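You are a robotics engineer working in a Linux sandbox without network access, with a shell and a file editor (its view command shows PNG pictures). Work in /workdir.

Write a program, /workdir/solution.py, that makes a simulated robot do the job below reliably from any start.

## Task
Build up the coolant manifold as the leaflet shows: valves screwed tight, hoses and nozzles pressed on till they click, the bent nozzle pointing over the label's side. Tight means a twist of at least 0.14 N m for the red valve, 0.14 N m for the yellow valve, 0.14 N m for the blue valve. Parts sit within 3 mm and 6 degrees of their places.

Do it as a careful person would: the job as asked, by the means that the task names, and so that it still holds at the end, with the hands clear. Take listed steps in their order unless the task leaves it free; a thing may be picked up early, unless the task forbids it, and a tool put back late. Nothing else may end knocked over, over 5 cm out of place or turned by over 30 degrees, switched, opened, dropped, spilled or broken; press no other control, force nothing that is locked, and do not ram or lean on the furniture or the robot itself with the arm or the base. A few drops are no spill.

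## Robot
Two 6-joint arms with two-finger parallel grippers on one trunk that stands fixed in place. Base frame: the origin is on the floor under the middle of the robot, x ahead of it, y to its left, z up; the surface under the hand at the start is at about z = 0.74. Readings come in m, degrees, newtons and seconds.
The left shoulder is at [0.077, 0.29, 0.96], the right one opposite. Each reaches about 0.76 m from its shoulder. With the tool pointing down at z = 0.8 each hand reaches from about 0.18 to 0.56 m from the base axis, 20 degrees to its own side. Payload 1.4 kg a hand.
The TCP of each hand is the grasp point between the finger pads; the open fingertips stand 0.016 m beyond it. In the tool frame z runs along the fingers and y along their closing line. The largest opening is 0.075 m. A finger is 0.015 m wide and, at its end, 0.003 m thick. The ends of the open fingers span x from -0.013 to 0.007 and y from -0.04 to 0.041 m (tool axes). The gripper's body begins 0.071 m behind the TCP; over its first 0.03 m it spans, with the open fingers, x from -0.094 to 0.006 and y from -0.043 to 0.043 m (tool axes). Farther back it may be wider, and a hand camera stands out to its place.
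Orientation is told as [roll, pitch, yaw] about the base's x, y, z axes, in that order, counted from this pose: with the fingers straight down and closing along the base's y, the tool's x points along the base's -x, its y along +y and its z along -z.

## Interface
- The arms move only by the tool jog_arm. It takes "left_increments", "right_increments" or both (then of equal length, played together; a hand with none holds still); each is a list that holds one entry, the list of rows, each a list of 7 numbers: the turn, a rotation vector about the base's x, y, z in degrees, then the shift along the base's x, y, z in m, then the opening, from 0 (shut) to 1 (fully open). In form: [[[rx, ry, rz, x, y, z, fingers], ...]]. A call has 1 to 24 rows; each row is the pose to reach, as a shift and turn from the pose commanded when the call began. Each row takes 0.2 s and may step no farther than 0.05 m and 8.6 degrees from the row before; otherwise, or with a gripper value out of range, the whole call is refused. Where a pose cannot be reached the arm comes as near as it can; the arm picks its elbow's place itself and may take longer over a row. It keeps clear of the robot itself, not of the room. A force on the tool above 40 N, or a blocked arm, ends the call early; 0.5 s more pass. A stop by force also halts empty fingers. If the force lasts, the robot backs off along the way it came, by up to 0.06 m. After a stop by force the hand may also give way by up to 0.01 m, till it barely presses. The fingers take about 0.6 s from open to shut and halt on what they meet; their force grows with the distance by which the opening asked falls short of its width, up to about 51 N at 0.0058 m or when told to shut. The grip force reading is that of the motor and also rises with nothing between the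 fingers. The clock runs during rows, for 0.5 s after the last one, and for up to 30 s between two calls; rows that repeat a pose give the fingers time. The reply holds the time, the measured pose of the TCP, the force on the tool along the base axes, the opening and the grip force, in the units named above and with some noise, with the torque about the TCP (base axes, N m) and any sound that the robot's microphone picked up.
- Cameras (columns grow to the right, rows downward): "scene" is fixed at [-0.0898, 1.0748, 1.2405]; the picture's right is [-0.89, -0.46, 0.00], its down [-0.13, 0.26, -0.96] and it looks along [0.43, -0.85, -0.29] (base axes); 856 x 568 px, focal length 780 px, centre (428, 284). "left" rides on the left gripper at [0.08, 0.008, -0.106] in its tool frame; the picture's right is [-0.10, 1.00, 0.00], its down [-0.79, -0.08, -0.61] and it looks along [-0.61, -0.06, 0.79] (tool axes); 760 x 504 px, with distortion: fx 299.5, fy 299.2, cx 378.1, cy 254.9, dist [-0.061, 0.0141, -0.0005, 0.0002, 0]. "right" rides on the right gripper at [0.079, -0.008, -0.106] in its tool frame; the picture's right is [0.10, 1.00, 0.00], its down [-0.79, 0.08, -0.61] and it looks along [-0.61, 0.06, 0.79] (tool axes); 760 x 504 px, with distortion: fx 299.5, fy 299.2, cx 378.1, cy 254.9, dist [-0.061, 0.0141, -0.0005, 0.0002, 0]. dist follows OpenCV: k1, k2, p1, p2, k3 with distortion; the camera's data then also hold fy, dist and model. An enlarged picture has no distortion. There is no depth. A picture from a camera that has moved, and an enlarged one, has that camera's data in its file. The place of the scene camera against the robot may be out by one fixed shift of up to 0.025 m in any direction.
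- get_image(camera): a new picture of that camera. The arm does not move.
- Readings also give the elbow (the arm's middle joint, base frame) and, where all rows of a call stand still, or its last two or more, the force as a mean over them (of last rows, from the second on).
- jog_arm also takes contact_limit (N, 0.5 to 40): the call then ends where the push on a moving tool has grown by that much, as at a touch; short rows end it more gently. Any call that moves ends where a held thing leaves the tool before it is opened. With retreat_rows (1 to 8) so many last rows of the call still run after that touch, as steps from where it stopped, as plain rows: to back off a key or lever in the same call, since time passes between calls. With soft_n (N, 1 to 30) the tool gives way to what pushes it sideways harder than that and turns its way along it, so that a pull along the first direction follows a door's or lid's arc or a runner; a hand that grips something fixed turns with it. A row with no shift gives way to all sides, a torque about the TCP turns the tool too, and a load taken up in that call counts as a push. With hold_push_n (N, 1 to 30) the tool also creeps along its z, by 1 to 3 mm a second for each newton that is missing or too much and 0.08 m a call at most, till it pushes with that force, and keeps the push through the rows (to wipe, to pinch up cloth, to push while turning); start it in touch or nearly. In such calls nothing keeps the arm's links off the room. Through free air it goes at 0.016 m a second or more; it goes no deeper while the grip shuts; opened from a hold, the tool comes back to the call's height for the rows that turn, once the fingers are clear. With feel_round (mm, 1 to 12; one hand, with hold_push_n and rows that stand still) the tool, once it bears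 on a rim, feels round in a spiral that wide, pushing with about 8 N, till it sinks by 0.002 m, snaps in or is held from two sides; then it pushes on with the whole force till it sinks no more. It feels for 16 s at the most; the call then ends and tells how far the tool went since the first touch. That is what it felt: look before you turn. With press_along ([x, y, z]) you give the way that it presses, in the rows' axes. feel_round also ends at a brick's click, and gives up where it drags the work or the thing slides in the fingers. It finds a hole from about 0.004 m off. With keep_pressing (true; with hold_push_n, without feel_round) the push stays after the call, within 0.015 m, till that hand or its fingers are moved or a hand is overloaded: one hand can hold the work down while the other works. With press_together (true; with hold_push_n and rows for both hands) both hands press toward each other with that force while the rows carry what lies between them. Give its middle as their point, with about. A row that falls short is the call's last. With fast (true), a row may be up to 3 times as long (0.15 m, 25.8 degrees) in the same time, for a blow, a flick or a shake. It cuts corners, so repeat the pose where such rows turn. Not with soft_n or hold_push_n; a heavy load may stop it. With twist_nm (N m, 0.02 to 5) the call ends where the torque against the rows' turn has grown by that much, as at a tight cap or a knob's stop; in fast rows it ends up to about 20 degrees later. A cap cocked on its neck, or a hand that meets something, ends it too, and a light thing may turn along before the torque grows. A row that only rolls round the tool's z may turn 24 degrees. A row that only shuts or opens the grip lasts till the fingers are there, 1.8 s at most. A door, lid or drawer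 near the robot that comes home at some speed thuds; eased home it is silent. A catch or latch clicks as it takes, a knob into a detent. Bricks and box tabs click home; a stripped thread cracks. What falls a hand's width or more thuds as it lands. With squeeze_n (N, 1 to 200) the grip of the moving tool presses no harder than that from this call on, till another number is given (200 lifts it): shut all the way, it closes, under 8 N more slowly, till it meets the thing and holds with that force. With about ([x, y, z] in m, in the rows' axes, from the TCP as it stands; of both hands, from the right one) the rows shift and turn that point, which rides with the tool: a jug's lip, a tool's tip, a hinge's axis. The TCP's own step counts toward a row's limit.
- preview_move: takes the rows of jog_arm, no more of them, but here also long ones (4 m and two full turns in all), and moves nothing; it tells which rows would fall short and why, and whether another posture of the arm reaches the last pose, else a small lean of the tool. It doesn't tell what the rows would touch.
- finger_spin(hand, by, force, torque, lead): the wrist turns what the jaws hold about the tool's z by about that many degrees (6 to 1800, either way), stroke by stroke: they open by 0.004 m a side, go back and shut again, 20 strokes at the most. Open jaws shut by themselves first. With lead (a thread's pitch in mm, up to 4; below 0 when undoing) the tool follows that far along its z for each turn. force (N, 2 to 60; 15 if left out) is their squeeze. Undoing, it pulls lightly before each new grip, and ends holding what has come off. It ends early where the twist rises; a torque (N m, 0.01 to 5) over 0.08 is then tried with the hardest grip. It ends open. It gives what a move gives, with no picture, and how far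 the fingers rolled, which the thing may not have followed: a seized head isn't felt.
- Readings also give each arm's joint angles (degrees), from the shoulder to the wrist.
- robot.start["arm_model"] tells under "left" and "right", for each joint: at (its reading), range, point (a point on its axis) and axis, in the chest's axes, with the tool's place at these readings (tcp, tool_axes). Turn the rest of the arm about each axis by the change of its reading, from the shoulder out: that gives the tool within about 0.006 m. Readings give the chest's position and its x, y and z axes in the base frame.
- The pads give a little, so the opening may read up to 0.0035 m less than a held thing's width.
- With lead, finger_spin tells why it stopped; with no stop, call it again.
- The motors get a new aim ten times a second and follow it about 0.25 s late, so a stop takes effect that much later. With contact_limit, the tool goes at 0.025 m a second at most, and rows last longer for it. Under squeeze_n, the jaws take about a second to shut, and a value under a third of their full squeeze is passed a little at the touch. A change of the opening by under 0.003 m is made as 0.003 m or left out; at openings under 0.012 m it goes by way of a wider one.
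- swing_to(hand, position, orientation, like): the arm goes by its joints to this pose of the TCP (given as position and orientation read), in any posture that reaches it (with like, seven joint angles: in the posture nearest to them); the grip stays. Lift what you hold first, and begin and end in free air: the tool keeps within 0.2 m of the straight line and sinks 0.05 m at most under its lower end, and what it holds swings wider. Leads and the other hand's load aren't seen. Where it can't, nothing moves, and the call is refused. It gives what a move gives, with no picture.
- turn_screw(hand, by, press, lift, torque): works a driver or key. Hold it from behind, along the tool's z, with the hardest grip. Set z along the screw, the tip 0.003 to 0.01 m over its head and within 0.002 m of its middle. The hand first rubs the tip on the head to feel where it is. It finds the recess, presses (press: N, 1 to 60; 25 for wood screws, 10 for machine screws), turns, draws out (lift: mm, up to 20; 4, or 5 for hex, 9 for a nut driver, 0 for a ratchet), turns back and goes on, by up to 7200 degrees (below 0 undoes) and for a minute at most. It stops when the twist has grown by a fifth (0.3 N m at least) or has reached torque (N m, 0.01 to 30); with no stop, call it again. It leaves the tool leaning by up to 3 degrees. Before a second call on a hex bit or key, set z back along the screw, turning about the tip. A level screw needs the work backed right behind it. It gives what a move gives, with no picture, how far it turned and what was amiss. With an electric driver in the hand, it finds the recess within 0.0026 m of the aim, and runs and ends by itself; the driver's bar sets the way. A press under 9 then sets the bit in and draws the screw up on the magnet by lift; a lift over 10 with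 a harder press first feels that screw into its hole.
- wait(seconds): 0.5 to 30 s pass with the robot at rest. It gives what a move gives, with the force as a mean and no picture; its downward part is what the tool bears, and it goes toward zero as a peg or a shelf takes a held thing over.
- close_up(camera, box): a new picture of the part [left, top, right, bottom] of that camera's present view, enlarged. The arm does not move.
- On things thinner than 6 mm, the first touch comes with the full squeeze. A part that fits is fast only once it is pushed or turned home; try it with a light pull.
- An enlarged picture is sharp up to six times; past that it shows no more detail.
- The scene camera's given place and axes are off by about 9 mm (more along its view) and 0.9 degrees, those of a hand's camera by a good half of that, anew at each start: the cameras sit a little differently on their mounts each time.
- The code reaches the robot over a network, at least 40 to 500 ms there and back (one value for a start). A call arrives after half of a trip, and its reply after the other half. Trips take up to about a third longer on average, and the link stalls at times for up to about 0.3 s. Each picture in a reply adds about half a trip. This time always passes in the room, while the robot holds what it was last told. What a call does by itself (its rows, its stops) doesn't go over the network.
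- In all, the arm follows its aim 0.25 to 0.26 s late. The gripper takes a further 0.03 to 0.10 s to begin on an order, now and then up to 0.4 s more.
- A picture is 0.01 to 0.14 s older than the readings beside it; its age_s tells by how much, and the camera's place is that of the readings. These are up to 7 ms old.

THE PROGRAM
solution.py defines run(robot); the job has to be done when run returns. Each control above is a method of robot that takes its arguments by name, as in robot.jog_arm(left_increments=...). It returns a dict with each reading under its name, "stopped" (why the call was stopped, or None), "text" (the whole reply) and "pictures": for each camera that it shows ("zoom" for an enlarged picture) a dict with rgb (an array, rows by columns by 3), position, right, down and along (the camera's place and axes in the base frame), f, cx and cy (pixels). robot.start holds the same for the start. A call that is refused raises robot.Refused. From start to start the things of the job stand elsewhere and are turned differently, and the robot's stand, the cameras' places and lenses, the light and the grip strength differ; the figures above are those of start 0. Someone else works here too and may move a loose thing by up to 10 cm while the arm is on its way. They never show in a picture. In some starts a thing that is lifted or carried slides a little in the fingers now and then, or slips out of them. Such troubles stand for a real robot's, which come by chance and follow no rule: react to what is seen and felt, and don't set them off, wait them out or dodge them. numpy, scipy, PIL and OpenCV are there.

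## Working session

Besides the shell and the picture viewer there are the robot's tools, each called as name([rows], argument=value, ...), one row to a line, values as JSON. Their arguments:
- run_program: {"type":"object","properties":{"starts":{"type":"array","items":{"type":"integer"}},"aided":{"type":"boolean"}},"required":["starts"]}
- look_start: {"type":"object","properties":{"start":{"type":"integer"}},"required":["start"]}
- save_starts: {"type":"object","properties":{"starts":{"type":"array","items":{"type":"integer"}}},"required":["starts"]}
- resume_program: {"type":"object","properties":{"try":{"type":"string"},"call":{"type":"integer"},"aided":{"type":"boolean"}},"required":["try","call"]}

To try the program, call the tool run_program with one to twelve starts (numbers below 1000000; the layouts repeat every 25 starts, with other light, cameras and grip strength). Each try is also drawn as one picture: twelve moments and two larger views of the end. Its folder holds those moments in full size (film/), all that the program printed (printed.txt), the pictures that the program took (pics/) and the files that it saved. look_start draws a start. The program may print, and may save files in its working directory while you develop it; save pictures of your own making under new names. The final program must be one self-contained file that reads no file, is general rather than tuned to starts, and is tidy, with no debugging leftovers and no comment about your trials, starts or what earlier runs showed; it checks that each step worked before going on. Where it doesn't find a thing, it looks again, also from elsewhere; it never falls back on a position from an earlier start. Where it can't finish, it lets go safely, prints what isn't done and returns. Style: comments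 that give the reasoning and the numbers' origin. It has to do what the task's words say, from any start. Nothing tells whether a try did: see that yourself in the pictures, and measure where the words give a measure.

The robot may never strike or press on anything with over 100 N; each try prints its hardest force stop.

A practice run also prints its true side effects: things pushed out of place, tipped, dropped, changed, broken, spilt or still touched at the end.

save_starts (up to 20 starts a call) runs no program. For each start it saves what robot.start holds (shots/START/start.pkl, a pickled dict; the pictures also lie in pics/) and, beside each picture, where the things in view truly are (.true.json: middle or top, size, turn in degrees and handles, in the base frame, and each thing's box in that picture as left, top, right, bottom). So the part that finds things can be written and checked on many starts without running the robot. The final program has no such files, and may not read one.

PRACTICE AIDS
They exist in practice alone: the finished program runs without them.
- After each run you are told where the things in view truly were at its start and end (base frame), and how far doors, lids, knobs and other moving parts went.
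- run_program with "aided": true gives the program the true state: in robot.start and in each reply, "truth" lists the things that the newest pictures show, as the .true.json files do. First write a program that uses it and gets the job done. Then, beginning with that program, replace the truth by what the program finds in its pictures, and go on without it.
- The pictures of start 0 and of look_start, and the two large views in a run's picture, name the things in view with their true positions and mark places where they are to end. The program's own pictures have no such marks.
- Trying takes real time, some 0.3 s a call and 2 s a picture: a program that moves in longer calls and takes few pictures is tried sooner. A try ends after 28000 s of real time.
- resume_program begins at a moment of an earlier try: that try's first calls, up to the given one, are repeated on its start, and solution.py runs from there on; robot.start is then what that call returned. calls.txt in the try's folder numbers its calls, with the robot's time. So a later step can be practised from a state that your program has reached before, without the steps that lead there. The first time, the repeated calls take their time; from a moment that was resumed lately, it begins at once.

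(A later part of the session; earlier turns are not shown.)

```bash
cd /workdir/dev; cat world.py job.py
```

```text
from parts import *
#BEGIN

# ---- What stands on the bench, and ways round it -------------------------------------------------------------------------

def solid(x, y, z, radius=0.0):
    """A box (ranges in mm) whose sides are grown by radius; with no extent in x and y it is a cylinder."""
    low, high = np.array([x, y, z], float).T / 1000
    return pose(p=(low + high) / 2), (high - low) / 2, radius / 1000


def cylinder(z0, z1, radius, y=0.0):
    return solid((0, 0), (y, y), (z0, z1), radius)


def solids_of(kind, T):
    """A few simple solids that enclose a part at T."""
    length = kind.length * 1000
    own = {'valve': [cylinder(9, 23, 13.9), cylinder(23, 49, 12.2), cylinder(0, 61, 7)],
           'hose': [cylinder(0, length - 16, 11), cylinder(0, length, 7)],
           'nozzle': [cylinder(0, 17, 11), cylinder(0, length, 6.5)]}[kind.family]
    if not kind.round:
        blade, spout = solid((0, 0), (-13, 13), (27, 43), 3), solid((-18, 0), (0, 0), (25, 34), 4)
        own.append(blade if kind.colour == 'yellow' else spout)
    return [(T @ frame, half, radius) for frame, half, radius in own]


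MANIFOLD_SOLIDS = ([solid((-19.5, 19.5), (-105, 105), (-20, BLOCK_TOP)), solid((-23.5, 23.5), (-129, 129), (-20, 3)),
                    solid((-15, 15), (-123, 123), (-20, 6)), solid((-8, 8), (-113, -105), (-20, 22))]
                   + [cylinder(0, RING_TOP, RING_RADIUS, port[1] * 1000) for port in PORTS.values()])
# The robot's own stand, in the base frame.
STAND = solid((-300, 165), (-500, 500), (0, 900))


def signed(a, b):
    """The distance to a corner's solid from the distances to its two faces; below zero inside."""
    return np.hypot(np.maximum(a, 0), np.maximum(b, 0)) + np.minimum(np.maximum(a, b), 0)


def distance_to(solids, P):
    nearest = np.full(P.shape[:-1], 1.0)
    for frame, half, radius in solids:
        d = np.abs((P - frame[:3, 3]) @ frame[:3, :3]) - half
        across = signed(d[..., 0], d[..., 1]) - radius
        nearest = np.minimum(nearest, signed(across, d[..., 2]))
    return nearest


def finger_thickness(back):
    """In mm, this many mm behind the tip."""
    return 3.5 + 0.2 * back + 0.0015 * back ** 2


def hand_balls(gap):
    """The hand as balls (x, y, z, radius) in the tool frame: points on the fingers' faces, then the gripper's body, its
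    motor, and the camera on its stalk. The sizes are the task's, filled in from pictures of the hand."""
    balls = []
    for back in (0, 7, 15, 24, 35, 50, 70, 87):
        for x in np.linspace(6, np.interp(back, [0, 35, 70], [-11, -42, -94]), 3 + back // 15):
            for out in (0, finger_thickness(back)):
                balls += [(x, side * (gap * 500 + out), 16 - back, 0) for side in (-1, 1)]
    balls += [(x, y, -86, 18) for x in (-80, -44, -8) for y in (-30, 0, 30)]
    balls += [(-44, 0, -125, 42), (-44, 0, -175, 42), (20, 0, -122, 13), (50, 0, -118, 13), (85, 0, -112, 21)]
    return np.array(balls) / 1000


def padded(balls):
    """The body of the hand and the camera get a berth 6 mm wider than the fingers, whose place is better known."""
    return balls + np.outer(0.006 * ramp(-balls[:, 2], 0.0, 0.09), [0, 0, 0, 1])


def wrist_balls(hand, T):
    """The wrist as balls in the base frame, for tool poses T: its tilt motor stands 88 mm out from the hand's axis."""
    centre = T[..., :3, 3] + T[..., :3, :3] @ WRIST_IN_TOOL
    across = unit(np.cross(UP, centre - SHOULDER[hand]))
    out = unit(np.cross(T[..., :3, 2], across))
    back = np.cross(out, across)
    places = [centre + a * out + b * back for a, b in ((0.042, 0), (0.068, 0), (0.02, 0.07))]
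    return np.stack(places, -2), np.array([0.042, 0.042, 0.054])


class Clutter:
    """A height map of all that stands on the bench and is neither the manifold nor a part."""
    CELL, CORNER, SHAPE = 0.0025, np.array([0.15, -0.7]), (320, 560)
    LEVELS = np.r_[0.016, 0.024, np.arange(0.035, 0.3, 0.03)]

    def __init__(self):
        self.grid = self.CORNER + self.CELL * np.stack(np.indices(self.SHAPE), -1)
        self.votes = np.zeros(self.SHAPE + (4,), np.float32)
        self.distances = None

    def add(self, view, known):
        """Enter a picture's votes for each cell: free, taken, wood, paper. A cell is taken where the picture shows no bench
        both at its foot and 10 mm over it; known pixels don't vote, and steep views count most."""
        C = view.camera
        paper = ((view.map('wood') < 0.5) & (view.smooth.min(2) > 1.15 * view.bench_level)).astype(np.float32)
        free, usable = 0, 1
        for height in (0.001, 0.011):
            P = apply(inv(C), np.concatenate([self.grid, np.full(self.SHAPE + (1,), TABLE + height)], -1))
            uv = view.project(P)
            inside = view.inside(uv, 2) & (P[..., 2] > 0.55 * norm(P, axis=-1))
            free = np.maximum(free, inside * (sample(view.map('bench'), uv) > 0.5))
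            usable = usable * inside * (sample(known, uv) == 0)
        usable = np.maximum(usable, free)
        steep = usable * ((C[2, 3] - TABLE) / norm(P, axis=-1)) ** 4
        taken = 1 - free
        votes = 2 * free, taken, taken * sample(view.map('wood'), uv), taken * sample(paper, uv)
        self.votes += np.stack(votes, -1) * steep[..., None]
        self.distances = None

    def forget(self, points):
        """Clear the cells under a part that was taken for clutter before it was found."""
        mask = np.zeros(self.SHAPE, np.uint8)
        draw(mask, ((points[:, :2] - self.CORNER) / self.CELL)[:, ::-1])
        self.votes[(grown(mask, 4) > 0) & (self.votes[..., 2] < 0.5 * self.votes[..., 1])] = 0
        self.distances = None

    def heights(self):
        """Heights go by the stuff: 16 mm for the wooden holders and 35 mm for anything else, and 8 mm more well inside
        an outline, where pegs may stand. Paper at the back is a leaflet on its stand, which rises away at 55 degrees."""
        free, taken, wood, paper = np.moveaxis(self.votes, -1, 0)
        filled = cv2.morphologyEx((taken > free).astype(np.uint8), cv2.MORPH_OPEN, np.ones((3, 3), np.uint8))

        def share(votes):
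            return cv2.blur(votes * filled, (9, 9)) / (cv2.blur(taken * filled, (9, 9)) + 1e-9)

        heights = np.where(share(wood) > 0.3, 0.016, 0.035) * filled
        heights[cv2.distanceTransform(filled, cv2.DIST_L2, 5) * self.CELL > 0.022] += 0.008
        sheet = cv2.morphologyEx((filled * share(paper) > 0.3).astype(np.uint8), cv2.MORPH_OPEN, np.ones((9, 9), np.uint8))
        sheet[self.grid[..., 0] < 0.5] = 0
        behind = np.maximum.accumulate(grown(sheet, 4) & filled, 0)
        return np.maximum(heights, np.minimum(1.4 * self.CELL * behind.cumsum(0), 0.29))

    def distance(self, P):
        """From points to the nearest clutter, which is taken as a stack of slabs with their tops at LEVELS."""
        if self.distances is None:
            heights = self.heights()
            self.distances = np.stack([cv2.distanceTransform((heights <= below).astype(np.uint8), cv2.DIST_L2, 5)
                                       for below in np.r_[0, self.LEVELS[:-1] + 1e-4]], -1) * self.CELL - self.CELL
        cell = np.clip(np.round((P[..., :2] - self.CORNER) / self.CELL), 0, np.array(self.SHAPE) - 1).astype(int)
        across = np.minimum(self.distances[cell[..., 0], cell[..., 1]], 1)
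        over = (P[..., 2:] - TABLE - self.LEVELS).astype(np.float32)
        return np.where((across > 0) & (over > 0), np.hypot(across, over), np.maximum(across, over)).min(-1)


class World:
    """Where everything is. A part is loose (with its pose in the base frame), placed on its seat but not yet done, or built
    (both with their pose in the manifold's frame). blocked holds the tool poses that an arm could not get to."""

    def __init__(self, calibration):
        self.calibration, self.clutter = calibration, Clutter()
        self.loose, self.placed, self.built, self.blocked = {}, {}, {}, []

    @property
    def manifold(self):
        return self.calibration.manifold

    def supposing(self, loose=(), built=()):
        """The same world with some parts put elsewhere or fitted."""
        other = copy.copy(self)
        other.built = {**self.built, **dict(built)}
        other.loose = {kind: T for kind, T in {**self.loose, **dict(loose)}.items() if kind not in other.built}
        return other

    def fixed_body(self):
        """The manifold with all that is built on it."""
        return MANIFOLD + [piece for kind, T in self.built.items() for piece in placed(kind.body, T)]

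    def solids(self, without=()):
        M = self.manifold
        things = [(kind, M @ T) for kind, T in {**self.built, **self.placed}.items()] + list(self.loose.items())
        return ([STAND] + [(M @ frame, half, radius) for frame, half, radius in MANIFOLD_SOLIDS]
                + [piece for kind, T in things if kind not in without for piece in solids_of(kind, T)])

    def distance(self, P, without=()):
        """From points to the nearest thing on the bench, but for these kinds of part; it is true up to 0.08 m."""
        nearest = np.minimum(self.clutter.distance(P), 0.11)
        flat, out = P.reshape(-1, 3), nearest.reshape(-1)
        for piece in self.solids(without):
            reach = np.abs(piece[0][:3, :3]) @ (piece[1] + [piece[2], piece[2], 0]) + 0.08
            close = np.nonzero((np.abs(flat - piece[0][:3, 3]) < reach).all(1))[0]
            out[close] = np.minimum(out[close], distance_to([piece], flat[close]))
        return nearest

    def clearance(self, arm, T, balls, without=(), floor=True):
        """The least room round the wrist and these balls of the hand, for each tool pose."""
        wrist, radii = wrist_balls(arm.hand, T)
        P = np.concatenate([apply(T, balls[:, :3]), wrist], -2)
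        nearest = self.distance(P, without)
        return ((np.minimum(nearest, P[..., 2] - TABLE) if floor else nearest) - np.r_[balls[:, 3], radii]).min(-1)

    def rise(self, arm, q, balls):
        """Joint angles straight up from q, every 20 mm, till the hand has 40 mm of room. Nothing on the bench overhangs, so
        this is the safe way out from among things, and in. A far-stretched arm draws in as it rises."""
        T = arm.fk(q)
        Q = np.array([q] + [arm.joints(shifted(T, up * UP), elbow=min(q[2], 45)) for up in np.arange(0.02, 0.25, 0.02)])
        return list(Q[:np.minimum(self.clearance(arm, arm.fk(Q), balls), 0.04).argmax() + 1])

    def spare(self, arm, route, balls):
        """How much more room a route has than it needs: 35 mm, as a fast arm cuts corners, but less near its ends."""
        T = arm.fk(subdivide(arm.hand, route, 0.015, 6))
        room = self.clearance(arm, T, balls)
        gone = np.r_[0, np.cumsum(norm(np.diff(T[:, :3, 3], axis=0), axis=1))]
        needed = np.minimum(0.035, np.minimum(0.7 * room[0] + 0.25 * gone, 0.7 * room[-1] + 0.25 * (gone[-1] - gone)))
        return (room - needed)[1:-1].min(initial=1.0)

    def route(self, arm, goal, balls):
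        """Joint waypoints to the goal: straight there if that is short and free, else up, across by the lowest free way,
        and down. The arm trails by a quarter of a second, so it stands for two rows before it goes down."""
        if near(arm.tool, arm.fk(goal), 0.06, 45) and self.spare(arm, [arm.q, goal], balls) >= 0:
            return [goal]
        up, down = self.rise(arm, arm.q, balls), self.rise(arm, goal, balls)[::-1]
        # The ways across: level, with the shoulder ever more raised, and at last by way of a high, drawn-in posture.
        a, b, lift, high = up[-1], down[0], np.array([0, -1.0, 0, 0, 0, 0]), np.array([0, -10, 95, 20, 0, 0])
        ways = [[]] + [[(a + b) / 2 + angle * lift] for angle in (8, 16, 26)]
        ways += [[a + first * lift, b + last * lift]
                 for first, last in ((8, 8), (4, 18), (18, 4), (18, 18), (30, 30), (45, 45))]
        ways += [[high + keep * (a - high), high + keep * (b - high)]
                 for keep in ([1, 0, 0, 0, 1, 1], [1, 0, 0, 1, 1, 1], [1, 0.5, 0.5, 0.5, 1, 1])]
        best = -np.inf, []
        for way in ways:
            best = max(best, (self.spare(arm, [a, *way, b], balls), way), key=lambda entry: entry[0])
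            if best[0] >= 0:
                break
        return up[1:] + best[1] + [b] * 2 * (len(down) > 1) + down
from plan import *
#BEGIN

# ---- Looking -------------------------------------------------------------------------------------------------------------

# Out to the side and high up, clear of the bench and of the other arm's work (left arm; the right one is mirrored).
PARK = np.array([35.0, 0.0, 100.0, 70.0, 0.0, 0.0])
# Places, headings and leans of the left hand from which its half of the bench shows in overlapping pictures. They lie
# 0.2 m or more over the bench, and short of the leaflets at the back.
SURVEY = [((0.25, 0.40, 0.97), 10, 0), ((0.44, 0.38, 1.00), 5, 16), ((0.54, 0.30, 1.02), 0, 30),
          ((0.50, 0.07, 1.01), -15, 31), ((0.40, 0.06, 0.97), -10, 14), ((0.28, 0.08, 0.96), -25, 0)]
# What is not found is sought again with those places shifted, and the headings turned, by these amounts.
ELSEWHERE = [((0, 0, 0), 0), ((-0.02, 0.07, 0.01), 15), ((-0.04, -0.05, 0.02), -15)]
RING_POINTS = np.vstack([points for points, _ in RINGS])


def reaches(view, X, *first):
    """How far (pixels) to seek edges in each round of a fit: these millimetres first, then ever less."""
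    return [max(3, round(mm * view.f[0] / X[2, 3] / 1000)) for mm in (*first, 2, 1.2, 0.7, 0.4, 0)]


def align(view, hidden, body, X):
    """Fit something that stands about where X has it, starting both there and from where its colours match best."""
    starts = X, Patch(view, X[:3, 3], hidden).match(body, X, 6)[1]
    return max((fit(view, hidden, body, start, spread(0.8, 0.003), reaches(view, X, 3), X) for start in starts),
               key=lambda tried: tried[2])


def mouth_turn(view, X):
    """A spout that points at the camera hardly shows in the outline, but its mouth does: a dark spot 4.8 mm across in
    the blue. Gives the turn from X that this spot tells, or 0 if it is not in sight."""
    blue = view.map('blue') > 0.5
    _, labels, stats, centres = cv2.connectedComponentsWithStats((~blue).astype(np.uint8), connectivity=4)
    eye, per_mm = inv(X), view.f[0] / X[2, 3] / 1000
    for k in np.flatnonzero((stats[:, 4] > 4 * per_mm ** 2) & (stats[:, 4] < 35 * per_mm ** 2)):
        ray = eye[:3, :3] @ view.ray(centres[k])
        x, y, _ = 1000 * eye[:3, 3] + ray * (SPOUT_HEIGHT - 1000 * eye[2, 3]) / ray[2]
        if abs(np.hypot(x, y) - SPOUT_LENGTH) < 4 and view.rgb[labels == k, 2].mean() < 0.6 * view.rgb[blue, 2].mean():
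            return np.degrees(np.arctan2(-y, -x))
    return 0.0


def viewpoints(arm, attempt):
    side, (shift, turn) = SIDE[arm.hand], ELSEWHERE[attempt % len(ELSEWHERE)]
    return [pose(aiming((heading + turn) * side, lean), np.add(p, shift) * [1, side, 1]) for p, heading, lean in SURVEY]


class Eyes:
    """Moving the arms about the bench, and measuring with their cameras."""
< truncated lines 275-317 >
...   self.last_seen[kind] = arm.tool[:3, 3]
            self.lose(kind, 'is not in the fingers')

    def lose(self, kind, how):
        """The part has to be sought; till it is found, its old place still counts as taken."""
        self.lost.add(kind)
        self.fast.discard(kind)
        self.laid[kind] = 0
        raise Trouble('the %s %s' % (kind.name, how))

    def calibrate(self, arm):
        """Five enlarged pictures of the rings, from postures as unlike each other as can be, which tells the joints' errors
        apart. They are picked from random ones that keep the hand 0.19 m over the bench."""
        rng, n = np.random.default_rng(0), 4000
        R = (turned(UP, rng.uniform(-80, 80, n)) @ turned([1.0, 0, 0], rng.uniform(-35, 35, n))
             @ turned([0, -1.0, 0], rng.uniform(-10, 60, n)) @ DOWN)
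        camera = self.world.manifold[:3, 3] + 0.035 * UP - (R @ unit([-0.25, 0, 1])) * rng.uniform(0.24, 0.34, (n, 1))
        T = pose(R, camera - R @ arm.mount[:3, 3])
        q, margin = arm.ik(T)
        q = q[(margin > 12) & (q[:, 2] > 45) & (T[:, 2, 3] > 0.93) & (camera[:, 2] > 0.92) & (T[:, 0, 3] > 0.27)]
        used = [sighting[0] for sighting in self.calibration.sightings[arm]] + [arm.q]
        for _ in range(5):
            used.append(q[norm(q[:, None] - np.array(used), axis=2).min(1).argmax()])
        for q in sorted(used[-5:], key=lambda q: q[5]):
            arm.follow([q], hold=3)
            border = 0.03 if len(self.calibration.sightings[arm]) < 3 else 0.015
            view = arm.look(apply(self.world.manifold, RING_POINTS), border)
            rings = find_rings(view)
            if rings:
                self.calibration.add(view, *rings)

    def overlook(self, arm, attempt):
        """Pictures of this arm's half of the bench; those that show the rings go into the calibration."""
        self.park(self.arms[arm is self.arms[0]])
        views = []
        for T in viewpoints(arm, attempt):
            arm.follow([ik(arm.hand, T)[0]], hold=3)
            views.append(arm.look())
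            rings = find_rings(views[-1])
            if rings:
                self.calibration.add(views[-1], *rings)
        arm.tips = find_tips(views)
        return views

    def survey(self):
        """Each arm looks over its half of the bench and measures its own errors; then the parts and all else are mapped."""
        views, waiting = [], list(self.arms)
        self.park(self.arms[0])
        for attempt, arm in itertools.product(range(len(ELSEWHERE)), self.arms):
            if arm in waiting:
                views += self.overlook(arm, attempt)
                if self.calibration.place is not None:
                    self.calibrate(arm)
                if len(self.calibration.sightings[arm]) >= 4:
                    waiting.remove(arm)
        if waiting:
            raise Trouble('the %s hand\'s camera does not find the manifold' % waiting[0].hand)
        self.take_stock(views)

    def fixed_mask(self, view, pixels=2):
        """The pixels of the manifold and of what is built on it."""
        return grown(silhouette(view, self.world.fixed_body(), inv(view.camera) @ self.world.manifold), pixels)

    def note_place(self, kind, T):
        """Enter where a part is: standing on its seat, or loose."""
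        world, own = self.world, inv(self.world.manifold) @ T
        for places in (world.loose, world.placed):
            places.pop(kind, None)
        if norm(own[:3, 3] - resting(kind)[:3, 3]) < 0.009 and own[2, 2] > 0.9:
            world.placed[kind] = resting(kind, turn_of(own))
        else:
            world.loose[kind] = T
        self.last_seen[kind] = apply(T, kind.middle)
        self.lost.discard(kind)
        self.vain[kind] = 0

    def take_stock(self, views):
        """Find the parts; whatever else hides the bench is clutter."""
        for kind, seen in find_parts([(view, view.hidden | self.fixed_mask(view)) for view in views], KINDS).items():
            self.note_place(kind, seen.pose)
        for view in views:
            known = self.fixed_mask(view, 0)
            for kind, T in self.world.loose.items():
                known |= silhouette(view, kind.body, inv(view.camera) @ T)
            self.world.clutter.add(view, grown(known, 3) | grown(view.hidden, 3))

    def mistaken(self, seen):
        """Whether this is where another part of that colour is known to lie; parts are 22 mm thick."""
        return any(norm(apply(T, other.middle) - seen.middle) < 0.018 for other, T in self.world.loose.items()
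                   if other is not seen.kind and other.colour == seen.kind.colour and other not in self.lost)

    def search(self, kind):
        """Look for a part that is not where it was, first near that place and then all over the bench; it may also have
        stayed on its seat. It takes two pictures, and a reading that explains half a nozzle's pixels (80)."""
        spot, views = self.last_seen.setdefault(kind, self.world.manifold[:3, 3]), []
        alike = [other for other in KINDS if other.colour == kind.colour and other not in self.world.built]
        seats = {kind: [self.world.manifold @ resting(kind, turn) for turn in range(0, 1 if kind.round else 360, 30)]}
        for arm in sorted(self.arms, key=lambda arm: -SIDE[arm.hand] * spot[1]):
            arm.opening = 1.0
            poses = [shifted(T, 0.03 * UP) for T in viewpoints(arm, self.vain[kind])]
            for T in sorted(poses, key=lambda T: -unit(apply(inv(T @ arm.mount), spot)) @ unit([0, -0.25, 1])):
                self.travel(arm, T, hold=3)
                view = arm.look()
                views.append((view, view.hidden | self.fixed_mask(view)))
                show('search', view, [], views[-1][1])
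                seen = find_parts(views, alike, seats).get(kind) if len(views) > 1 else None
                if seen and seen.good and seen.support > 80 and (len(views) > 8 or not self.mistaken(seen)):
                    note('found', kind.name, 1000 * seen.middle, 1000 * (seen.middle - spot), np.round([seen.cover, seen.edges, seen.support], 2))
                    self.note_place(kind, seen.pose)
                    return self.world.clutter.forget(apply(seen.pose, kind.points))
        self.vain[kind] += 1
        raise Trouble('the %s is nowhere to be seen' % kind.name)

    def sight(self, arm, kind):
        """Measure a loose part in an enlarged picture of where it should be; gives whether that worked. If its place is in
        plain view and the part is not there, someone has moved it, or it has rolled."""
        T = self.world.loose[kind]
        view = arm.look(apply(T, kind.points), 0.018)
        hidden, middle = view.hidden | self.fixed_mask(view), apply(inv(view.camera) @ T, kind.middle)
        for other, place in self.world.loose.items():
            X = inv(view.camera) @ place
            if other is not kind and (other.colour == kind.colour or apply(X, other.middle)[2] < middle[2] - 0.025):
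                hidden |= silhouette(view, other.body, X)
        visible = Patch(view, middle, hidden).judge(kind.body, inv(view.camera) @ T)[2]
        if visible < 0.25:
            note('sight', kind.name, 'hidden')
            return False
        starts = inv(view.camera) @ T, Patch(view, middle, hidden).slide(kind, T, 10)[1]
        seen = max((refine(kind, view, X, hidden, [4, 4, 10], [0.005, 0.005, 0.0025], first=5) for X in starts),
                   key=lambda seen: seen.merit)
        # After a poor fit, and for a nozzle that may have rocked over, all ways of lying get their chance; a part that fits
        # none of them may have come to lean on something.
        for propped in (False, True):
            if min(seen.cover, seen.edges) < 0.7 or not (kind.round or propped):
                note('doubt', propped, np.round([seen.cover, seen.edges, seen.visible], 2))
                others = identify(view, view.project(middle), [kind], hidden, propped)
                seen = max([seen, *others, refine(kind, view, seen.X, hidden, 12, first=5)], key=lambda seen: seen.merit)
        show('sight', view, [(kind.body, seen.X)], hidden)
        note('sight', kind.name, seen.good, np.round([seen.cover, seen.edges, seen.visible], 2), np.round(1000 * (seen.middle - apply(T, kind.middle)), 1), 'tilt', round(np.degrees(np.arccos(seen.pose[2, 2]))), 'z', round(1000 * seen.middle[2], 1))
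        if seen.good and not self.mistaken(seen):
            self.note_place(kind, seen.pose)
        elif visible > 0.5:
            self.lose(kind, 'is not where it was')
        return seen.good

    def feel(self, arm, view, hidden=0, again=False):
        """Measure how the part sits in the fingers, which hold its axis in the plane midway between them. The first
        picture, over the plain bench, is the surest; later ones only follow a slide or a turn between the pads."""
        kind, H = arm.load, arm.hold
        if not again:
            into_plane = Rotation.align_vectors([H[:3, 2] * [1, 0, 1]], [H[:3, 2]])[0].as_matrix()
            H = pose(into_plane @ H[:3, :3], H[:3, 3] * [1, 0, 1])
        across, pad, zero = H[1, :3], apply(inv(H), [PAD, 0, 0.004]), np.zeros(3)
        depth = np.cross(across, UP)
        # Its freedoms, per degree and mm: a turn between the pads, about its axis and out of their plane; three shifts.
        ways = np.array([np.radians(np.r_[axis, np.cross(pad, axis)]) for axis in (across, UP, depth)]
                        + [np.r_[zero, axis] / 1000 for axis in (UP, depth, across)])
        free = np.array([1, 0.01 if kind.round else 1, 1, 1, 1, 1])
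        wide, narrow = free * [5, 6, 1, 3, 3, 0.7], free * [1.5, 0.5, 0.03, 2, 0.15, 0.02]
        starts = [(swing, slide, wide) for swing, slide in ((0, 0), (-12, 0), (12, 0), (0, -6), (0, 6), (-25, 0), (25, 0))]
        hidden = silhouette(view, gripper(view.gap, 0.5), inv(arm.mount)) | hidden
        best = None
        for swing, slide, sigma in [(0, 0, narrow)] * again + starts:
            X = nudge(inv(arm.mount) @ H, swing * ways[0] + slide * ways[3])
            tried = fit(view, hidden, kind.body, X, (ways.T * sigma ** 2) @ ways, reaches(view, X, 4, 3))
            best = tried if best is None or tried[2] > best[2] + (0.25 if again else 0.08) else best
            if best[2] > (0.4 if again else 0.8):
                break
        X, _, share = best
        show('held', view, [(kind.body, X)], hidden)
        note('held', kind.name, round(share, 2), np.round(np.linalg.solve(ways.T, departure(H, arm.mount @ X)), 1), 'gap', arm.gap)
        if share > 0.4:
            arm.hold = arm.mount @ X
        elif not again:
            raise Trouble('the %s sits oddly in the fingers' % kind.name)

    def locate(self, view, M, kind, hidden):
        """The manifold's pose as this picture shows it round the part's seat, starting from M."""
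        centre = seat_of(kind)
        X = inv(view.camera) @ M @ centre
        body = placed([piece for piece in self.world.fixed_body() if piece[1]], inv(centre))
        X1, _, share = align(view, hidden, body, X)
        show('seat', view, [(body, X1)], hidden)
        note('  seat', round(share, 2), np.round(1000 * departure(X, X1), 1))
        return view.camera @ X1 @ inv(centre) if share > 0.4 else M

    def aim(self, arm, M, apart=True):
        """One enlarged picture of the held part and of what it goes onto, so that the arm's errors cancel between them."""
        kind = arm.load
        target = apply(M @ seat_of(kind), lathe([(-25, 16), (10, 16)], 8))
        view = arm.look(np.vstack([target, apply(arm.tool @ arm.hold, kind.points)]), 0.008)
        if apart:
            self.feel(arm, view, grown(silhouette(view, self.world.fixed_body(), inv(view.camera) @ M), 5), again=True)
        held = silhouette(view, kind.body, inv(arm.mount) @ arm.hold)
        return self.locate(view, M, kind, grown(view.hidden | held, 3))

    def nearer_columns(self, view, M, kind):
        """The pixels of the fitted parts that stand nearer to the camera than this one; all stand in a row along y."""
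        X = inv(view.camera) @ M
        away = {other: abs(inv(X)[1, 3] - seat_of(other)[1, 3]) for other in KINDS}
        nearer = [piece for other, T in self.world.built.items() if away[other] < away[kind]
                  for piece in placed(other.body, T)]
        return grown(silhouette(view, nearer, X), 6)

    def gauge(self, arm, kind, M):
        """Measure a part that stands on its seat and is not yet done; returns the manifold's pose as this arm sees it."""
        guess = self.world.placed[kind]
        view = arm.look(np.vstack([apply(M @ guess, kind.points), apply(M @ guess, lathe([(-20, 16)], 8))]), 0.008)
        whole = placed([piece for piece in self.world.fixed_body() if piece[1]], inv(guess)) + kind.body
        X = inv(view.camera) @ M @ guess
        X = align(view, view.hidden, whole, X)[0]
        M = self.locate(view, view.camera @ X @ inv(guess), kind, grown(view.hidden | silhouette(view, kind.body, X), 5))
        # A part that has clicked stands true; one that merely rests there may lean by some degrees.
        X, hidden = inv(view.camera) @ M @ guess, view.hidden | self.nearer_columns(view, M, kind)
        lean, off = (1, 0.0007) if kind in self.fast else (3, 0.0015)
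        prior = spread([lean, lean, 0.01 if kind.round else 12], [off, off, 0.003])
        starts = [pose(p=dz * UP) for dz in (0, -0.002, 0.002)] if kind.round else about_z([0, -7, 7, -20, 20])
        X, _, share = max((fit(view, hidden, kind.body, X @ start, prior, reaches(view, X, 3)) for start in starts),
                          key=lambda tried: tried[2])
        if kind is NOZZLES[2]:
            note('  mouth', mouth_turn(view, X))
            X = X @ about_z(mouth_turn(view, X))
        _, cover, visible = Patch(view, X[:3, 3], hidden).judge(kind.body, X)
        show('gauge', view, [(kind.body, X)], hidden)
        if visible < 0.15:
            raise Trouble('the %s cannot be seen from here' % kind.name)
        # In the fingers' shade a part shows less of its colour and of its edges, but an empty seat shows next to none.
        if share < 0.28 or cover < 0.15 or share + cover < 0.72:
            note('gauge failed', share, cover)
            self.lose(kind, 'no longer stands on its seat')
        # Distances along the line of sight are the least sure, so the part is moved along it onto the seat's axis.
        T, eye = inv(M) @ view.camera @ X, apply(inv(M), view.camera[:3, 3])
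        sight, off = apply(T, kind.middle) - eye, T[:3, 3] - seat_of(kind)[:3, 3]
        T = self.world.placed[kind] = shifted(T, -sight * (off[:2] @ sight[:2]) / (sight[:2] @ sight[:2] + 0.02 ** 2))
        note('gauge', np.round([share, cover, visible], 2), np.round(1000 * off, 1), np.round(1000 * (T[:3, 3] - seat_of(kind)[:3, 3]), 1), 'tilt', round(np.degrees(np.arccos(min(1, T[2, 2]))), 1), 'turn', round(turn_of(T), 1))
        return M
```

```bash
cd /workdir/dev; cat plan.py
```

```text
from world import *
#BEGIN

# ---- Choosing grasps -----------------------------------------------------------------------------------------------------

# Choices are made by cost. Each term is scaled to be about 1 where it is a nuisance and 10 where it gets risky.

# From the shapes: how deep a part sits in what takes it (a valve's thread, a socket over its ball), how far over that
# it rests when merely set on, and the thread's pitch, which is a valve's descent over its turns.
DEPTHS = {'valve': 0.009, 'hose': 0.0122, 'nozzle': 0.0122}
RESTS = {'valve': 0.005, 'hose': 0.001, 'nozzle': 0.007}
PITCH = 0.0015
# Heights (mm) along a part at which it is a plain cylinder; the first is the best for fitting it.
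HOLDS = {'valve': (40, 17), 'hose': (20.5, 36.5, 8, 52.5, 68.5), 'nozzle': (8.5, 6.5)}
# For work from above: the heights of a valve's body, of a hose's second link and of a nozzle's socket, and gaps that
# leave 9 mm to each side of a standing part, or 15 mm on the way to it.
TOP_HOLDS = {'valve': 0.040, 'hose': 0.0365, 'nozzle': 0.010}
VALVE_GAP, TOP_GAP, WIDE_GAP = 0.042, 0.040, 0.052
# The middle of the pads along the tool's x, and the fingertips' corners, from the spans that the task gives.
PAD = -0.003
TIP_CORNERS = np.array([[x, side, 0.016] for x in (-0.011, 0.006) for side in (-1, 1)])
# The leans at which a part can be held for fitting; beyond 85 degrees the camera would meet the bench.
LEANS = np.arange(15, 86, 5.0)
COLUMNS = [list(column) for column in zip(VALVES, HOSES, NOZZLES)]


def holds_of(kind):
    """The heights at which this part can be held; its last 15 mm are the ball."""
    return [height / 1000 for height in HOLDS[kind.family] if height < kind.length * 1000 - 15]


def column_of(kind):
    return next(column for column in COLUMNS if kind in column)


def seat_of(kind):
    """Where the part belongs, in the manifold's frame."""
    column = column_of(kind)
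    below = column[:column.index(kind)]
    height = sum(part.length - DEPTHS[part.family] for part in below) - DEPTHS[kind.family]
    return pose(p=PORTS[column[0].colour] + height * UP)


def resting(kind, turn=0.0):
    """Where the part stands before it is fast."""
    return shifted(seat_of(kind) @ about_z(turn), RESTS[kind.family] * UP)


def is_lying(T):
    """Whether a part's axis is nearer to level than to upright."""
    return abs(T[2, 2]) < 0.7


def grasp(heading, lean, height, depth=0.005, across=PAD):
    """The tool's pose in a part's frame when the axis, at this height, lies this deep between the pads. At a lean of 0 the
    fingers point along the part toward its foot; at 90 they point across it, with the camera toward the foot."""
    R = aiming(heading, lean)
    return pose(R, np.multiply.outer(height, UP) - R @ [across, 0, depth])


def balls_of(kind, H):
    """A part at H in the tool frame, as balls along its axis."""
    z = np.linspace(0.009, kind.length - 0.007, 6)
    radii = 0.014 if kind.family == 'valve' else 0.011, 0.012, 0.008 if kind.round else 0.018
    return np.c_[apply(H, np.outer(z, UP)), np.interp(z / kind.length, [0, 0.6, 1], radii)]


def margin_of(arm, tool):
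    """The margin to the joints' limits at these tool poses and 45 mm over them, from where the hand comes down."""
    return np.minimum(arm.ik(tool)[1], arm.ik(shifted(tool, 0.045 * UP))[1])


def lowest_corner(tool, gap):
    """The height of the fingertips' lowest corner, with the pads this far apart (the tips are 3.3 mm thick)."""
    half = np.broadcast_to(gap / 2 + 0.0033, tool.shape[:-2])
    corners = TIP_CORNERS * np.stack([np.ones_like(half), half, np.ones_like(half)], -1)[..., None, :]
    return tool[..., 2, 3] + np.einsum('...ij,...j->...i', corners, tool[..., 2, :3]).min(-1)


def way_in(tool):
    """The way to come in between the fingers: as near to the vertical as the plane midway between them allows."""
    closing = tool[..., :3, 1]
    return unit(UP - closing * closing[..., 2:])


def way_out(tool):
    """The way to take open fingers off a standing part: upward and back along themselves."""
    return unit(UP - tool[..., :3, 2])


def pinches(kind, G):
    """Whether a finger would meet the fan's blade or the bent nozzle's spout before it meets the socket, whose radius is 11
    mm. The points (mm) are their outermost ones."""
    if kind.round:
        return np.zeros(len(G), bool)
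    points = ([[x, s * y, z] for x in (-3, 3) for s in (-1, 1) for y, z in ((11.5, 32), (13.5, 36), (16, 40), (15.6, 43))]
              if kind.colour == 'yellow' else [[-x, y, z] for x in (12, 17, 21.7) for y in (-4, 4) for z in (26, 33)])
    P = apply(inv(G), np.array(points) / 1000) * 1000
    covered = (P[..., 2] < 17) & (P[..., 0] < 7) & (P[..., 0] > -12 - (16 - P[..., 2]) * 83 / 87)
    return (covered & (np.abs(P[..., 1]) > 10.7)).any(1)


class Choice:
    """One of the grasps, by an arm. The fingers come down from over to tool, opened to gap, and shut to width at this
    height on the part's axis; as they shut, the part swings round to the pose gripped. A drag goes on by pull."""

    def __init__(self, cost, arm, gap, grasps, k):
        self.cost, self.arm, self.gap = cost, arm, gap
        self.width, self.height, self.pull = grasps.width[k], grasps.height[k], grasps.pull[k]
        self.tool, self.gripped = grasps.T @ grasps.G[k], grasps.T @ grasps.swing[k]
        top = apply(grasps.T, grasps.kind.points)[:, 2].max()
        self.over = shifted(self.tool, max(0.045, top + 0.02 - lowest_corner(self.tool, gap)) * UP)


def cheapest(choices):
    return min((choice for choice in choices if choice), key=lambda choice: choice.cost, default=None)


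class Grasps:
    """Ways to take a part at pose T. The fingers close across its axis or, on a short lying part, end to end. They may
    come slanted, one lower than the other, or skewed to the part, which then swings into line as they shut."""

    def __init__(self, kind, T, skews=(0,)):
        self.kind, self.T = kind, T
        down = -T[2, :3]
        self.floor, lying = apply(T, kind.points)[:, 2].min(), is_lying(T)
        below = np.degrees(np.arctan2(down[1], down[0]))
        if lying:
            tilt, flip, lean, height, skew = grid(range(-42, 43, 6), (0, 1), range(45, 156, 5), holds_of(kind), skews)
            heading, lean = below + tilt + 180 * flip, lean * (1 - 2 * flip)
        else:
            heading, lean, height, skew = grid(range(0, 360, 10), range(-20, 71, 5), holds_of(kind), [0])
        G = grasp(heading, lean, height, 0.004)
        width = np.where((kind.family == 'valve') & (height < 0.024), 0.0278, 0.022)
        # End to end, a part has to leave 10 mm of the 75 mm opening. Such grasps are marked by having no lean.
        if lying and kind.length < 0.065:
            roll, yaw, slope, flip = grid(range(-50, 51, 5), (-10, 0, 10), (-10, 0, 10), (-90, 90))
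            R = aiming(below + roll, 90) @ turned(UP, flip + yaw) @ turned([1.0, 0, 0], slope)
            G = np.concatenate([G, pose(R, kind.middle - R @ [0.0, 0, 0.004])])
            width, lean, height, skew = (np.r_[old, np.full(len(R), new)] for old, new in (
                (width, kind.length), (lean, np.nan), (height, kind.length / 2), (skew, 0)))
        # Back off along the fingers till their tips, once shut, just clear the bench; they must still pass the axis.
        tool = T @ G
        back = np.maximum(0, (self.floor + 0.0008 - lowest_corner(tool, width)) / np.maximum(-tool[:, 2, 2], 0.05))
        G[:, :3, 3] -= G[:, :3, 2] * back[:, None]
        sine, cosine = np.abs(np.sin(np.radians(lean))), np.abs(np.cos(np.radians(lean)))
        overlap = np.where(np.isnan(lean), 0.014 - back, (0.012 - back) * sine + 0.008 * cosine)
        keep = (overlap > 0.001) & (tool[:, 2, 2] < -0.3) & (np.isnan(lean) | ~pinches(kind, G))
        keep &= (skew == 0) | (np.abs(height - kind.length / 2) < 0.016)
        self.lean, self.height, self.width, skew = lean[keep], height[keep], width[keep], skew[keep]
        middle = pose(p=np.outer(self.height, UP))
        self.swing = middle @ pose(turned(down, skew)) @ inv(middle)
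        self.G, self.pull = self.swing @ G[keep], np.zeros((len(skew), 3))
        self.span = (self.width + 0.024 * np.abs(np.sin(np.radians(skew)))) / np.cos(np.radians(skew))
        slant = np.degrees(np.arcsin(np.abs(tool[keep, 2, 1]))) * lying
        self.shallow = 8 * ramp(overlap[keep], 0.007, 0.001) ** 2
        # The jet's point, 6 mm across and down on the bench, gives a finger little to push against.
        self.cost = 0.02 * slant ** 2 + self.shallow + (16 if kind is NOZZLES[0] else 8) * np.isnan(self.lean)
        self.cost += (0.012 if kind.family == 'nozzle' else 0.005) * skew ** 2 + (skew != 0)
        if not lying and kind.family == 'nozzle':
            self.cost += 0.3 * np.abs(self.lean - 15)

    def best(self, world, arm, extra):
        """The cheapest of these grasps for this arm, or None. Room is dear to work out, so that is done in the order of the
        other costs. The fingers get 14 mm of play round the part or, in a tight place, 8 mm."""
        tool = self.T @ self.G
        margin = margin_of(arm, tool)
        cost = np.where(margin > 1.5, self.cost + extra + 12 * ramp(margin, 14, 1.5) ** 2, np.inf)
        cost += 10 * sum(near(tool, T, 0.15, 25) for T in world.blocked)
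        order, best = np.argsort(cost)[:np.isfinite(cost).sum()], None
        for batch in np.array_split(order, 1 + len(order) // 60):
            if not len(batch) or best and cost[batch[0]] > best.cost:
                break
            for span, (play, penalty) in itertools.product(set(self.span[batch]), ((0.014, 0.0), (0.008, 4.0))):
                pick, gap = batch[self.span[batch] == span], min(0.075, span + play)
                balls, way = padded(hand_balls(gap)), way_in(tool[pick])
                sunk = np.maximum(0, self.floor - lowest_corner(tool[pick], gap))
                at = shifted(tool[pick], way * (sunk / way[:, 2])[:, None])
                rooms = [world.clearance(arm, shifted(at, lift), balls, [self.kind], floor=False)
                         for lift in (0, 0.02 * way, 0.05 * UP, 0.1 * UP)]
                room, low = np.min(rooms, 0), (apply(at, balls[:, :3])[..., 2] - balls[:, 3] - self.floor).min(-1)
                penalty += 15 * ramp(room, 0.007, 0.0) ** 2 + 6 * ramp(np.min(rooms[2:], 0), 0.03, 0.005)
                total = np.where((room > 0) & (low > -0.002), cost[pick] + penalty, np.inf)
                if np.isfinite(total.min()):
                    best = cheapest([best, Choice(total.min(), arm, gap, self, pick[total.argmin()])])
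        return best


class Drags(Grasps):
    """Ways to draw a lying part nearer: with the hand nearly level, the back of a shut finger is laid on the part.
    A round part rolls along at half the finger's pace, so the pull is under twice what the tip reaches beyond it."""

    def __init__(self, kind, T, arm):
        self.kind, self.T, self.floor = kind, T, apply(T, kind.points)[:, 2].min()
        out = apply(T, kind.middle) - SHOULDER[arm.hand]
        headings = np.degrees(np.arctan2(out[1], out[0])) + np.arange(-30, 31, 10)
        leans, beyonds = range(40, 73, 4), range(8, 33, 4)
        heading, lean, roll, beyond, self.height = grid(headings, leans, (-90, 90), beyonds, holds_of(kind))
        top = apply(T, np.outer(self.height, UP)) + 0.011 * UP
        R = aiming(heading, lean) @ turned(UP, roll)
        touch = np.c_[0 * beyond - 4, -np.sign(R[:, 2, 1]) * finger_thickness(beyond), 16 - beyond] / 1000
        self.G = inv(T) @ pose(R, top) @ pose(p=-touch)
        self.pull = -unit(R[:, :, 2] * [1, 1, 0]) * (2 * beyond[:, None] - 4) / 1000
        self.swing, self.width, self.span = pose(p=0 * touch), 0 * beyond, 0 * beyond
        self.cost = 0.8 * (32 - beyond) + 100 * np.abs(self.height - 0.45 * kind.length) + 0.05 * np.abs(lean - 60)
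        self.cost[lowest_corner(T @ self.G, 0.0) < self.floor + 0.006] = np.inf


def fitting(world, arm, kind, G):
    """For parts held by the grasps G: the cost of this arm's best way to put them on their seat, and their turn then."""
    seat = world.manifold @ seat_of(kind)
    turns = np.arange(0, 360, 10.0)
    tool = (seat @ about_z(turns))[None] @ G[:, None]
    q, margin = arm.ik(np.stack([tool, shifted(tool, 0.04 * UP)]))
    margin = margin.min(0)
    cost = np.where(margin > 3, 12 * ramp(margin, 18, 3) ** 2 + np.abs(q[0, ..., 4:]) @ [0.05, 0.02], np.inf)
    if not kind.round:
        cost += 0.02 * np.abs(off_turn(kind, turns))
    ok = np.isfinite(cost)
    room = world.clearance(arm, tool[ok], padded(hand_balls(0.036)), column_of(kind))
    cost[ok] += np.where(room > 0.002, 15 * ramp(room, 0.015, 0.002) ** 2, np.inf)
    return cost.min(1), turns[cost.argmin(1)]


def off_turn(kind, turn):
    """How far a nozzle is turned from where it should point; the fan looks the same after half a turn."""
    period = 180 if kind.colour == 'yellow' else 360
    return (turn + period / 2) % period - period / 2


def lean_costs(world, arm, kind, height):
    """The cost of fitting a part that is held at this height, for each of LEANS; 45 degrees both shows and presses well."""
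    return fitting(world, arm, kind, grasp(0, LEANS, height))[0] + 0.15 * np.abs(LEANS - 45)


def unlike(tool, aimed):
    """The cost of changing from the grasp over which the hand already stands."""
    return 0.0 if aimed is None else 0.15 * norm(rotvec(tool[:, :3, :3] @ aimed[:3, :3].T), axis=1)


def plan_any(world, arms, kind, aimed=None):
    """The safest way to take the part at all: near its middle, and so that the hand can lay it flat."""
    grasps = Grasps(kind, world.loose[kind], (-30, -15, 0, 15, 30))
    extra = 60 * np.abs(grasps.height - 0.45 * kind.length) + unlike(grasps.T @ grasps.G, aimed)
    extra += 0.2 * np.fmax(0, np.abs(np.abs(grasps.lean) - 90) - 50)
    return cheapest(grasps.best(world, arm, extra) for arm in arms)


def plan_drag(world, arms, kind, aimed=None):
    """The best way to draw a lying part toward the robot, with room for the hand and for the part all the way."""
    choices, middle = [], apply(world.loose[kind], kind.middle)
    for arm in arms if is_lying(world.loose[kind]) else ():
        drags = Drags(kind, world.loose[kind], arm)
        tool, extra = drags.T @ drags.G, np.full(len(drags.G), np.inf)
        ok = arm.ik(tool)[1] > 1.5
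        room = world.clearance(arm, shifted(tool[ok], drags.pull[ok]), padded(hand_balls(0.0)), [kind], floor=False)
        room = np.minimum(room, world.distance(middle + drags.pull[ok], [kind]) - 0.008)
        extra[ok] = np.where(room > 0, 15 * ramp(room, 0.01, 0.0) ** 2, np.inf)
        choices.append(drags.best(world, arm, extra + unlike(tool, aimed)))
    return cheapest(choices)


def plan_direct(world, arms, kind, aimed=None):
    """The best way to take the part so that the same hand can fit it, with its camera on the socket's side."""
    grasps, choices = Grasps(kind, world.loose[kind]), []
    for arm in arms:
        extra = np.full(len(grasps.G), np.inf)
        for height in set(grasps.height[grasps.lean > 0]):
            if kind.family != 'valve' or height > 0.024:
                costs = lean_costs(world, arm, kind, height) + 150 * abs(height - HOLDS[kind.family][0] / 1000)
                for lean, cost in zip(LEANS, costs):
                    extra[(grasps.lean == lean) & (grasps.height == height)] = cost
        # Fingertips that stand out over 5 mm below the part would meet what it goes onto.
        extra[lowest_corner(grasps.G, grasps.width) < -0.0052] = np.inf
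        choices.append(grasps.best(world, arm, extra + grasps.shallow + unlike(grasps.T @ grasps.G, aimed)))
    return cheapest(choices)


def in_sight(world, arm, tool, kind, T, without):
    """For each tool pose, the share of the axis of a part at T that nothing hides from the hand's camera."""
    eye = (tool @ arm.mount)[:, None, None, :3, 3]
    axis = apply(T, np.outer(np.linspace(0.1, 0.9, 5) * kind.length, UP))
    rays = axis + (eye - axis) * np.linspace(0.06, 0.9, 22)[:, None, None]
    return ramp(world.distance(rays, without).min(1), -0.003, 0.005).mean(1)


def plan_outlook(world, kind, choice):
    """The pose and gap from which to look at a part: over the grasp, where the errors are those of the grasp, unless
    from there the part is hidden, seen end on or has the manifold behind it. The fingers open, to be out of the picture."""
    arm, T, over, gap = choice.arm, world.loose[kind], choice.over, min(0.075, choice.gap + 0.025)
    turn, lift, upright = grid((0, -20, 20, -40, 40, -70, 70), (0, 0.04, 0.08), (0, 0.5, 1))
    middle, raising = apply(T, kind.middle), Rotation.align_vectors([-UP], [over[:3, 2]])[0].as_rotvec(degrees=True)
    tool = pose(turned(UP, turn) @ turned(raising, upright), middle + np.outer(lift, UP)) @ shifted(over, -middle)
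    sight = middle - (tool @ arm.mount)[:, :3, 3]
    behind = middle + sight * (TABLE + 0.002 - middle[2]) / np.minimum(sight[:, 2:], -0.01)
    cost = 0.01 * np.abs(turn) + 8 * lift + 0.02 * upright * norm(raising)
    cost += 3 * ramp(in_sight(world, arm, tool, kind, T, [kind]), 0.7, 0)
    cost += 2 * ramp(distance_to(world.solids(KINDS), behind), 0.008, -0.005)
    cost += 2 * ramp(np.abs(unit(sight) @ T[:3, 2]), 0.85, 0.97)
    room = world.clearance(arm, tool, padded(hand_balls(gap)))
    cost += np.where((arm.ik(tool)[1] > 1) & (room > 0.008), 1.5 * ramp(room, 0.02, 0.008), np.inf)
    return (tool[cost.argmin()], gap) if np.isfinite(cost.min()) else (over, choice.gap)


def settled(kind, T):
    """How a part comes to lie that is let go of at T."""
    across, middle = unit(np.cross(UP, T[:3, 2])), apply(T, kind.middle)
    middle[2] = kind.height
    tipping = rot(across * (kind.tilt - np.degrees(np.arccos(T[2, 2]))))
    return pose(tipping @ T[:3, :3], middle) @ pose(p=-kind.middle)


def plan_laying(world, arms, arm, kind, H, pitch):
    """Where to let go of a part that this arm holds at H, pitched so far from how it will lie, so that it can then be taken
    for fitting: its pose, or None. The places lie between the robot and the manifold, where both arms reach well."""
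    x, y, heading = grid(np.arange(0.27, 0.44, 0.03), np.arange(-0.32, 0.33, 0.04), np.arange(0, 360, 15))
    centred = pose(turned(UP, heading) @ rot([0, kind.tilt, 0]), np.c_[x, y, np.full_like(x, TABLE + 0.011)])
    lying = centred @ pose(p=-kind.middle)
    height, later = HOLDS[kind.family][0] / 1000, np.full(len(x), 60.0)
    for other in arms:
        for lean, cost in zip(LEANS, lean_costs(world, other, kind, height)):
            if lean > kind.tilt - 42 and np.isfinite(cost):
                tool = lying @ grasp(0, lean, height)
                later = np.minimum(later, cost + 40 * ramp(margin_of(other, tool), 25, 0) ** 2)
    room = world.distance(apply(lying, np.outer(np.linspace(0, kind.length, 4), UP)), [kind]).min(1)
    ports = norm(lying[:, None, :2, 3] - apply(world.manifold, list(PORTS.values()))[:, :2], axis=2).min(1)
    later += np.where(room > 0.025, 15 * ramp(room, 0.07, 0.025) + 8 * ramp(ports, 0.18, 0.1), np.inf)
    later += 10 * norm(lying[:, :2, 3] - arm.tool[:2, 3], axis=1)
    # Of the rolls about its axis, those that leave the fingers level and upright; a nozzle rocks back from 30 degrees.
    rolls = np.arange(0, 360, 15.0)
    rests = np.array(kind.rolls if kind.colour == 'blue' else (0, 180))
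    rock = 0 * rolls if kind.round else np.abs((rolls[:, None] - rests + 180) % 360 - 180).min(1)
    T = (centred @ pose(rot([0, pitch, 0])) @ pose(p=-kind.middle))[:, None] @ about_z(rolls)
    tool = T @ inv(H)
    # The part comes down till it or an opening finger meets the bench; in the second case it has a little way to fall.
    foot = apply(T[0], kind.points)[..., 2].min(1)
    lift = TABLE - np.minimum(foot, lowest_corner(tool[0], arm.gap + 0.008))
    T, tool, fall = shifted(T, np.outer(lift, UP)), shifted(tool, np.outer(lift, UP)), foot + lift - TABLE
    margin = margin_of(arm, tool)
    cost = later[:, None] + 0.01 * rock ** 2 + 1500 * fall + 20 * (1 + tool[..., 2, 2]) + 12 * ramp(margin, 14, 3) ** 2
    balls = padded(hand_balls(min(0.075, arm.gap + 0.02)))
    low = (apply(tool[0], balls[:, :3])[..., 2] - balls[:, 3])[:, balls[:, 2] < -0.02].min(1)
    cost[(margin < 3) | (tool[..., 2, 2] > -0.4) | (low < TABLE)] = np.inf
    order = np.argsort(cost, axis=None)[:min(600, np.isfinite(cost).sum())]
    T, tool, cost = T.reshape(-1, 4, 4)[order], tool.reshape(-1, 4, 4)[order], cost.ravel()[order]
    clear = world.clearance(arm, tool, balls, [kind], floor=False) > 0.008
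    # A dozen of the best get the full test.
    T, cost = T[clear][:48:4], cost[clear][:48:4]
    for k, candidate in enumerate(T):
        then = plan_direct(world.supposing(loose={kind: settled(kind, candidate)}), arms, kind)
        cost[k] += then.cost if then else 100
    return T[cost.argmin()] if len(T) else None


def sweeps(world, arm, kind, gap, elbow=0):
    """The unbroken ranges of heading through which this arm can turn about a standing part, with the elbow bent by so
    many degrees or more: (lean, headings, joints)."""
    leans, headings = np.arange(5, 61, 5.0), np.arange(-180, 181, 5.0)
    lean, heading = grid(leans, headings)
    tool = world.manifold @ seat_of(kind) @ grasp(heading, lean, TOP_HOLDS[kind.family])
    q, margin = arm.ik(tool)
    ok = (margin > 7) & (np.abs(q[:, 4]) < 60) & (q[:, 2] > elbow)
    ok[ok] = world.clearance(arm, tool[ok], padded(hand_balls(gap)), column_of(kind)) > 0.004
    for lean, row, joints in zip(leans, ok.reshape(len(leans), -1), q.reshape(len(leans), -1, 6)):
        for first, end in np.flatnonzero(np.diff(np.r_[0, row, 0])).reshape(-1, 2):
            yield lean, headings[first:end], joints[first:end]


def plan_screwing(world, arms, kind, present):
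    """The arm, lean and end headings of the longest stroke, or None; the arm that is there already gets 25 degrees' credit.
    Strokes with a nearly straight elbow are the last resort, as the hand then strays from its readings."""
    for elbow in (50, 0):
        plans = [(headings[-1] - headings[0] - 0.8 * lean + 25 * (arm is present), arm, lean, headings[-1], headings[0])
                 for arm in arms for lean, headings, _ in sweeps(world, arm, kind, VALVE_GAP, elbow) if len(headings) > 6]
        if plans:
            return max(plans, key=lambda plan: plan[0])[1:]
    return None


def plan_pressing(world, arms, kind, turn, present):
    """A grasp from above on a part that stands at this turn, from which it can be turned right (or nearer to that) and
    pressed hard: the arm, lean, heading, and the least and the greatest heading that it may be turned to."""
    plans, needed = [], 0.0 if kind.round else -off_turn(kind, turn)
    for arm in arms:
        for lean, headings, q in sweeps(world, arm, kind, TOP_GAP):
            # At both ends of the turn, the hand needs a way in or out, and a view of the part.
            tool, column = arm.fk(q), column_of(kind)
            half_out, out = (shifted(tool, far * way_out(tool)) for far in (0.025, 0.055))
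            room = np.minimum(world.clearance(arm, half_out, padded(hand_balls(TOP_GAP)), column),
                              world.clearance(arm, out, padded(hand_balls(WIDE_GAP)), column))
            way = 20 * ramp(room, 0.01, -0.005) ** 2 + 20 * ramp(arm.ik(out)[1], 5, -5)
            way += 15 * ramp(in_sight(world, arm, tool, kind, world.manifold @ seat_of(kind), column), 0.6, 0.2)
            # It presses best where it is stiff, and the commands for 26 N have to lie within the joints' limits.
            per_newton, give = yielding(q, np.zeros((len(q), 3)))
            wound = q + 26 * per_newton
            spare = np.minimum(wound - LIMITS[:, 0], LIMITS[:, 1] - wound).min(1)
            pressing = 2 * give + 10 * ramp(spare, 4, -8) + np.abs(q[:, 4:]) @ [0.05, 0.01]
            ends = np.clip(headings + needed, headings[0], headings[-1])
            short = np.abs(ends - headings - needed)
            cost = way + np.interp(ends, headings, way + pressing) + 0.3 * short + 15 * (short > 0.5)
            cost += 6 * (arm is not present) + 0.02 * np.abs(q - arm.q).max(1)
            cost += 4 * ramp(np.minimum(ends - headings[0], headings[-1] - ends), 15, 0)
            for error in (-8, 8):
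                cost[pinches(kind, grasp(headings - turn + error, lean, TOP_HOLDS[kind.family], 0.007))] = np.inf
            plans.append((cost.min(), arm, lean, headings[cost.argmin()], headings[0], headings[-1]))
    best = min(plans, key=lambda plan: plan[0], default=[np.inf])
    return best[1:] if np.isfinite(best[0]) else None
```

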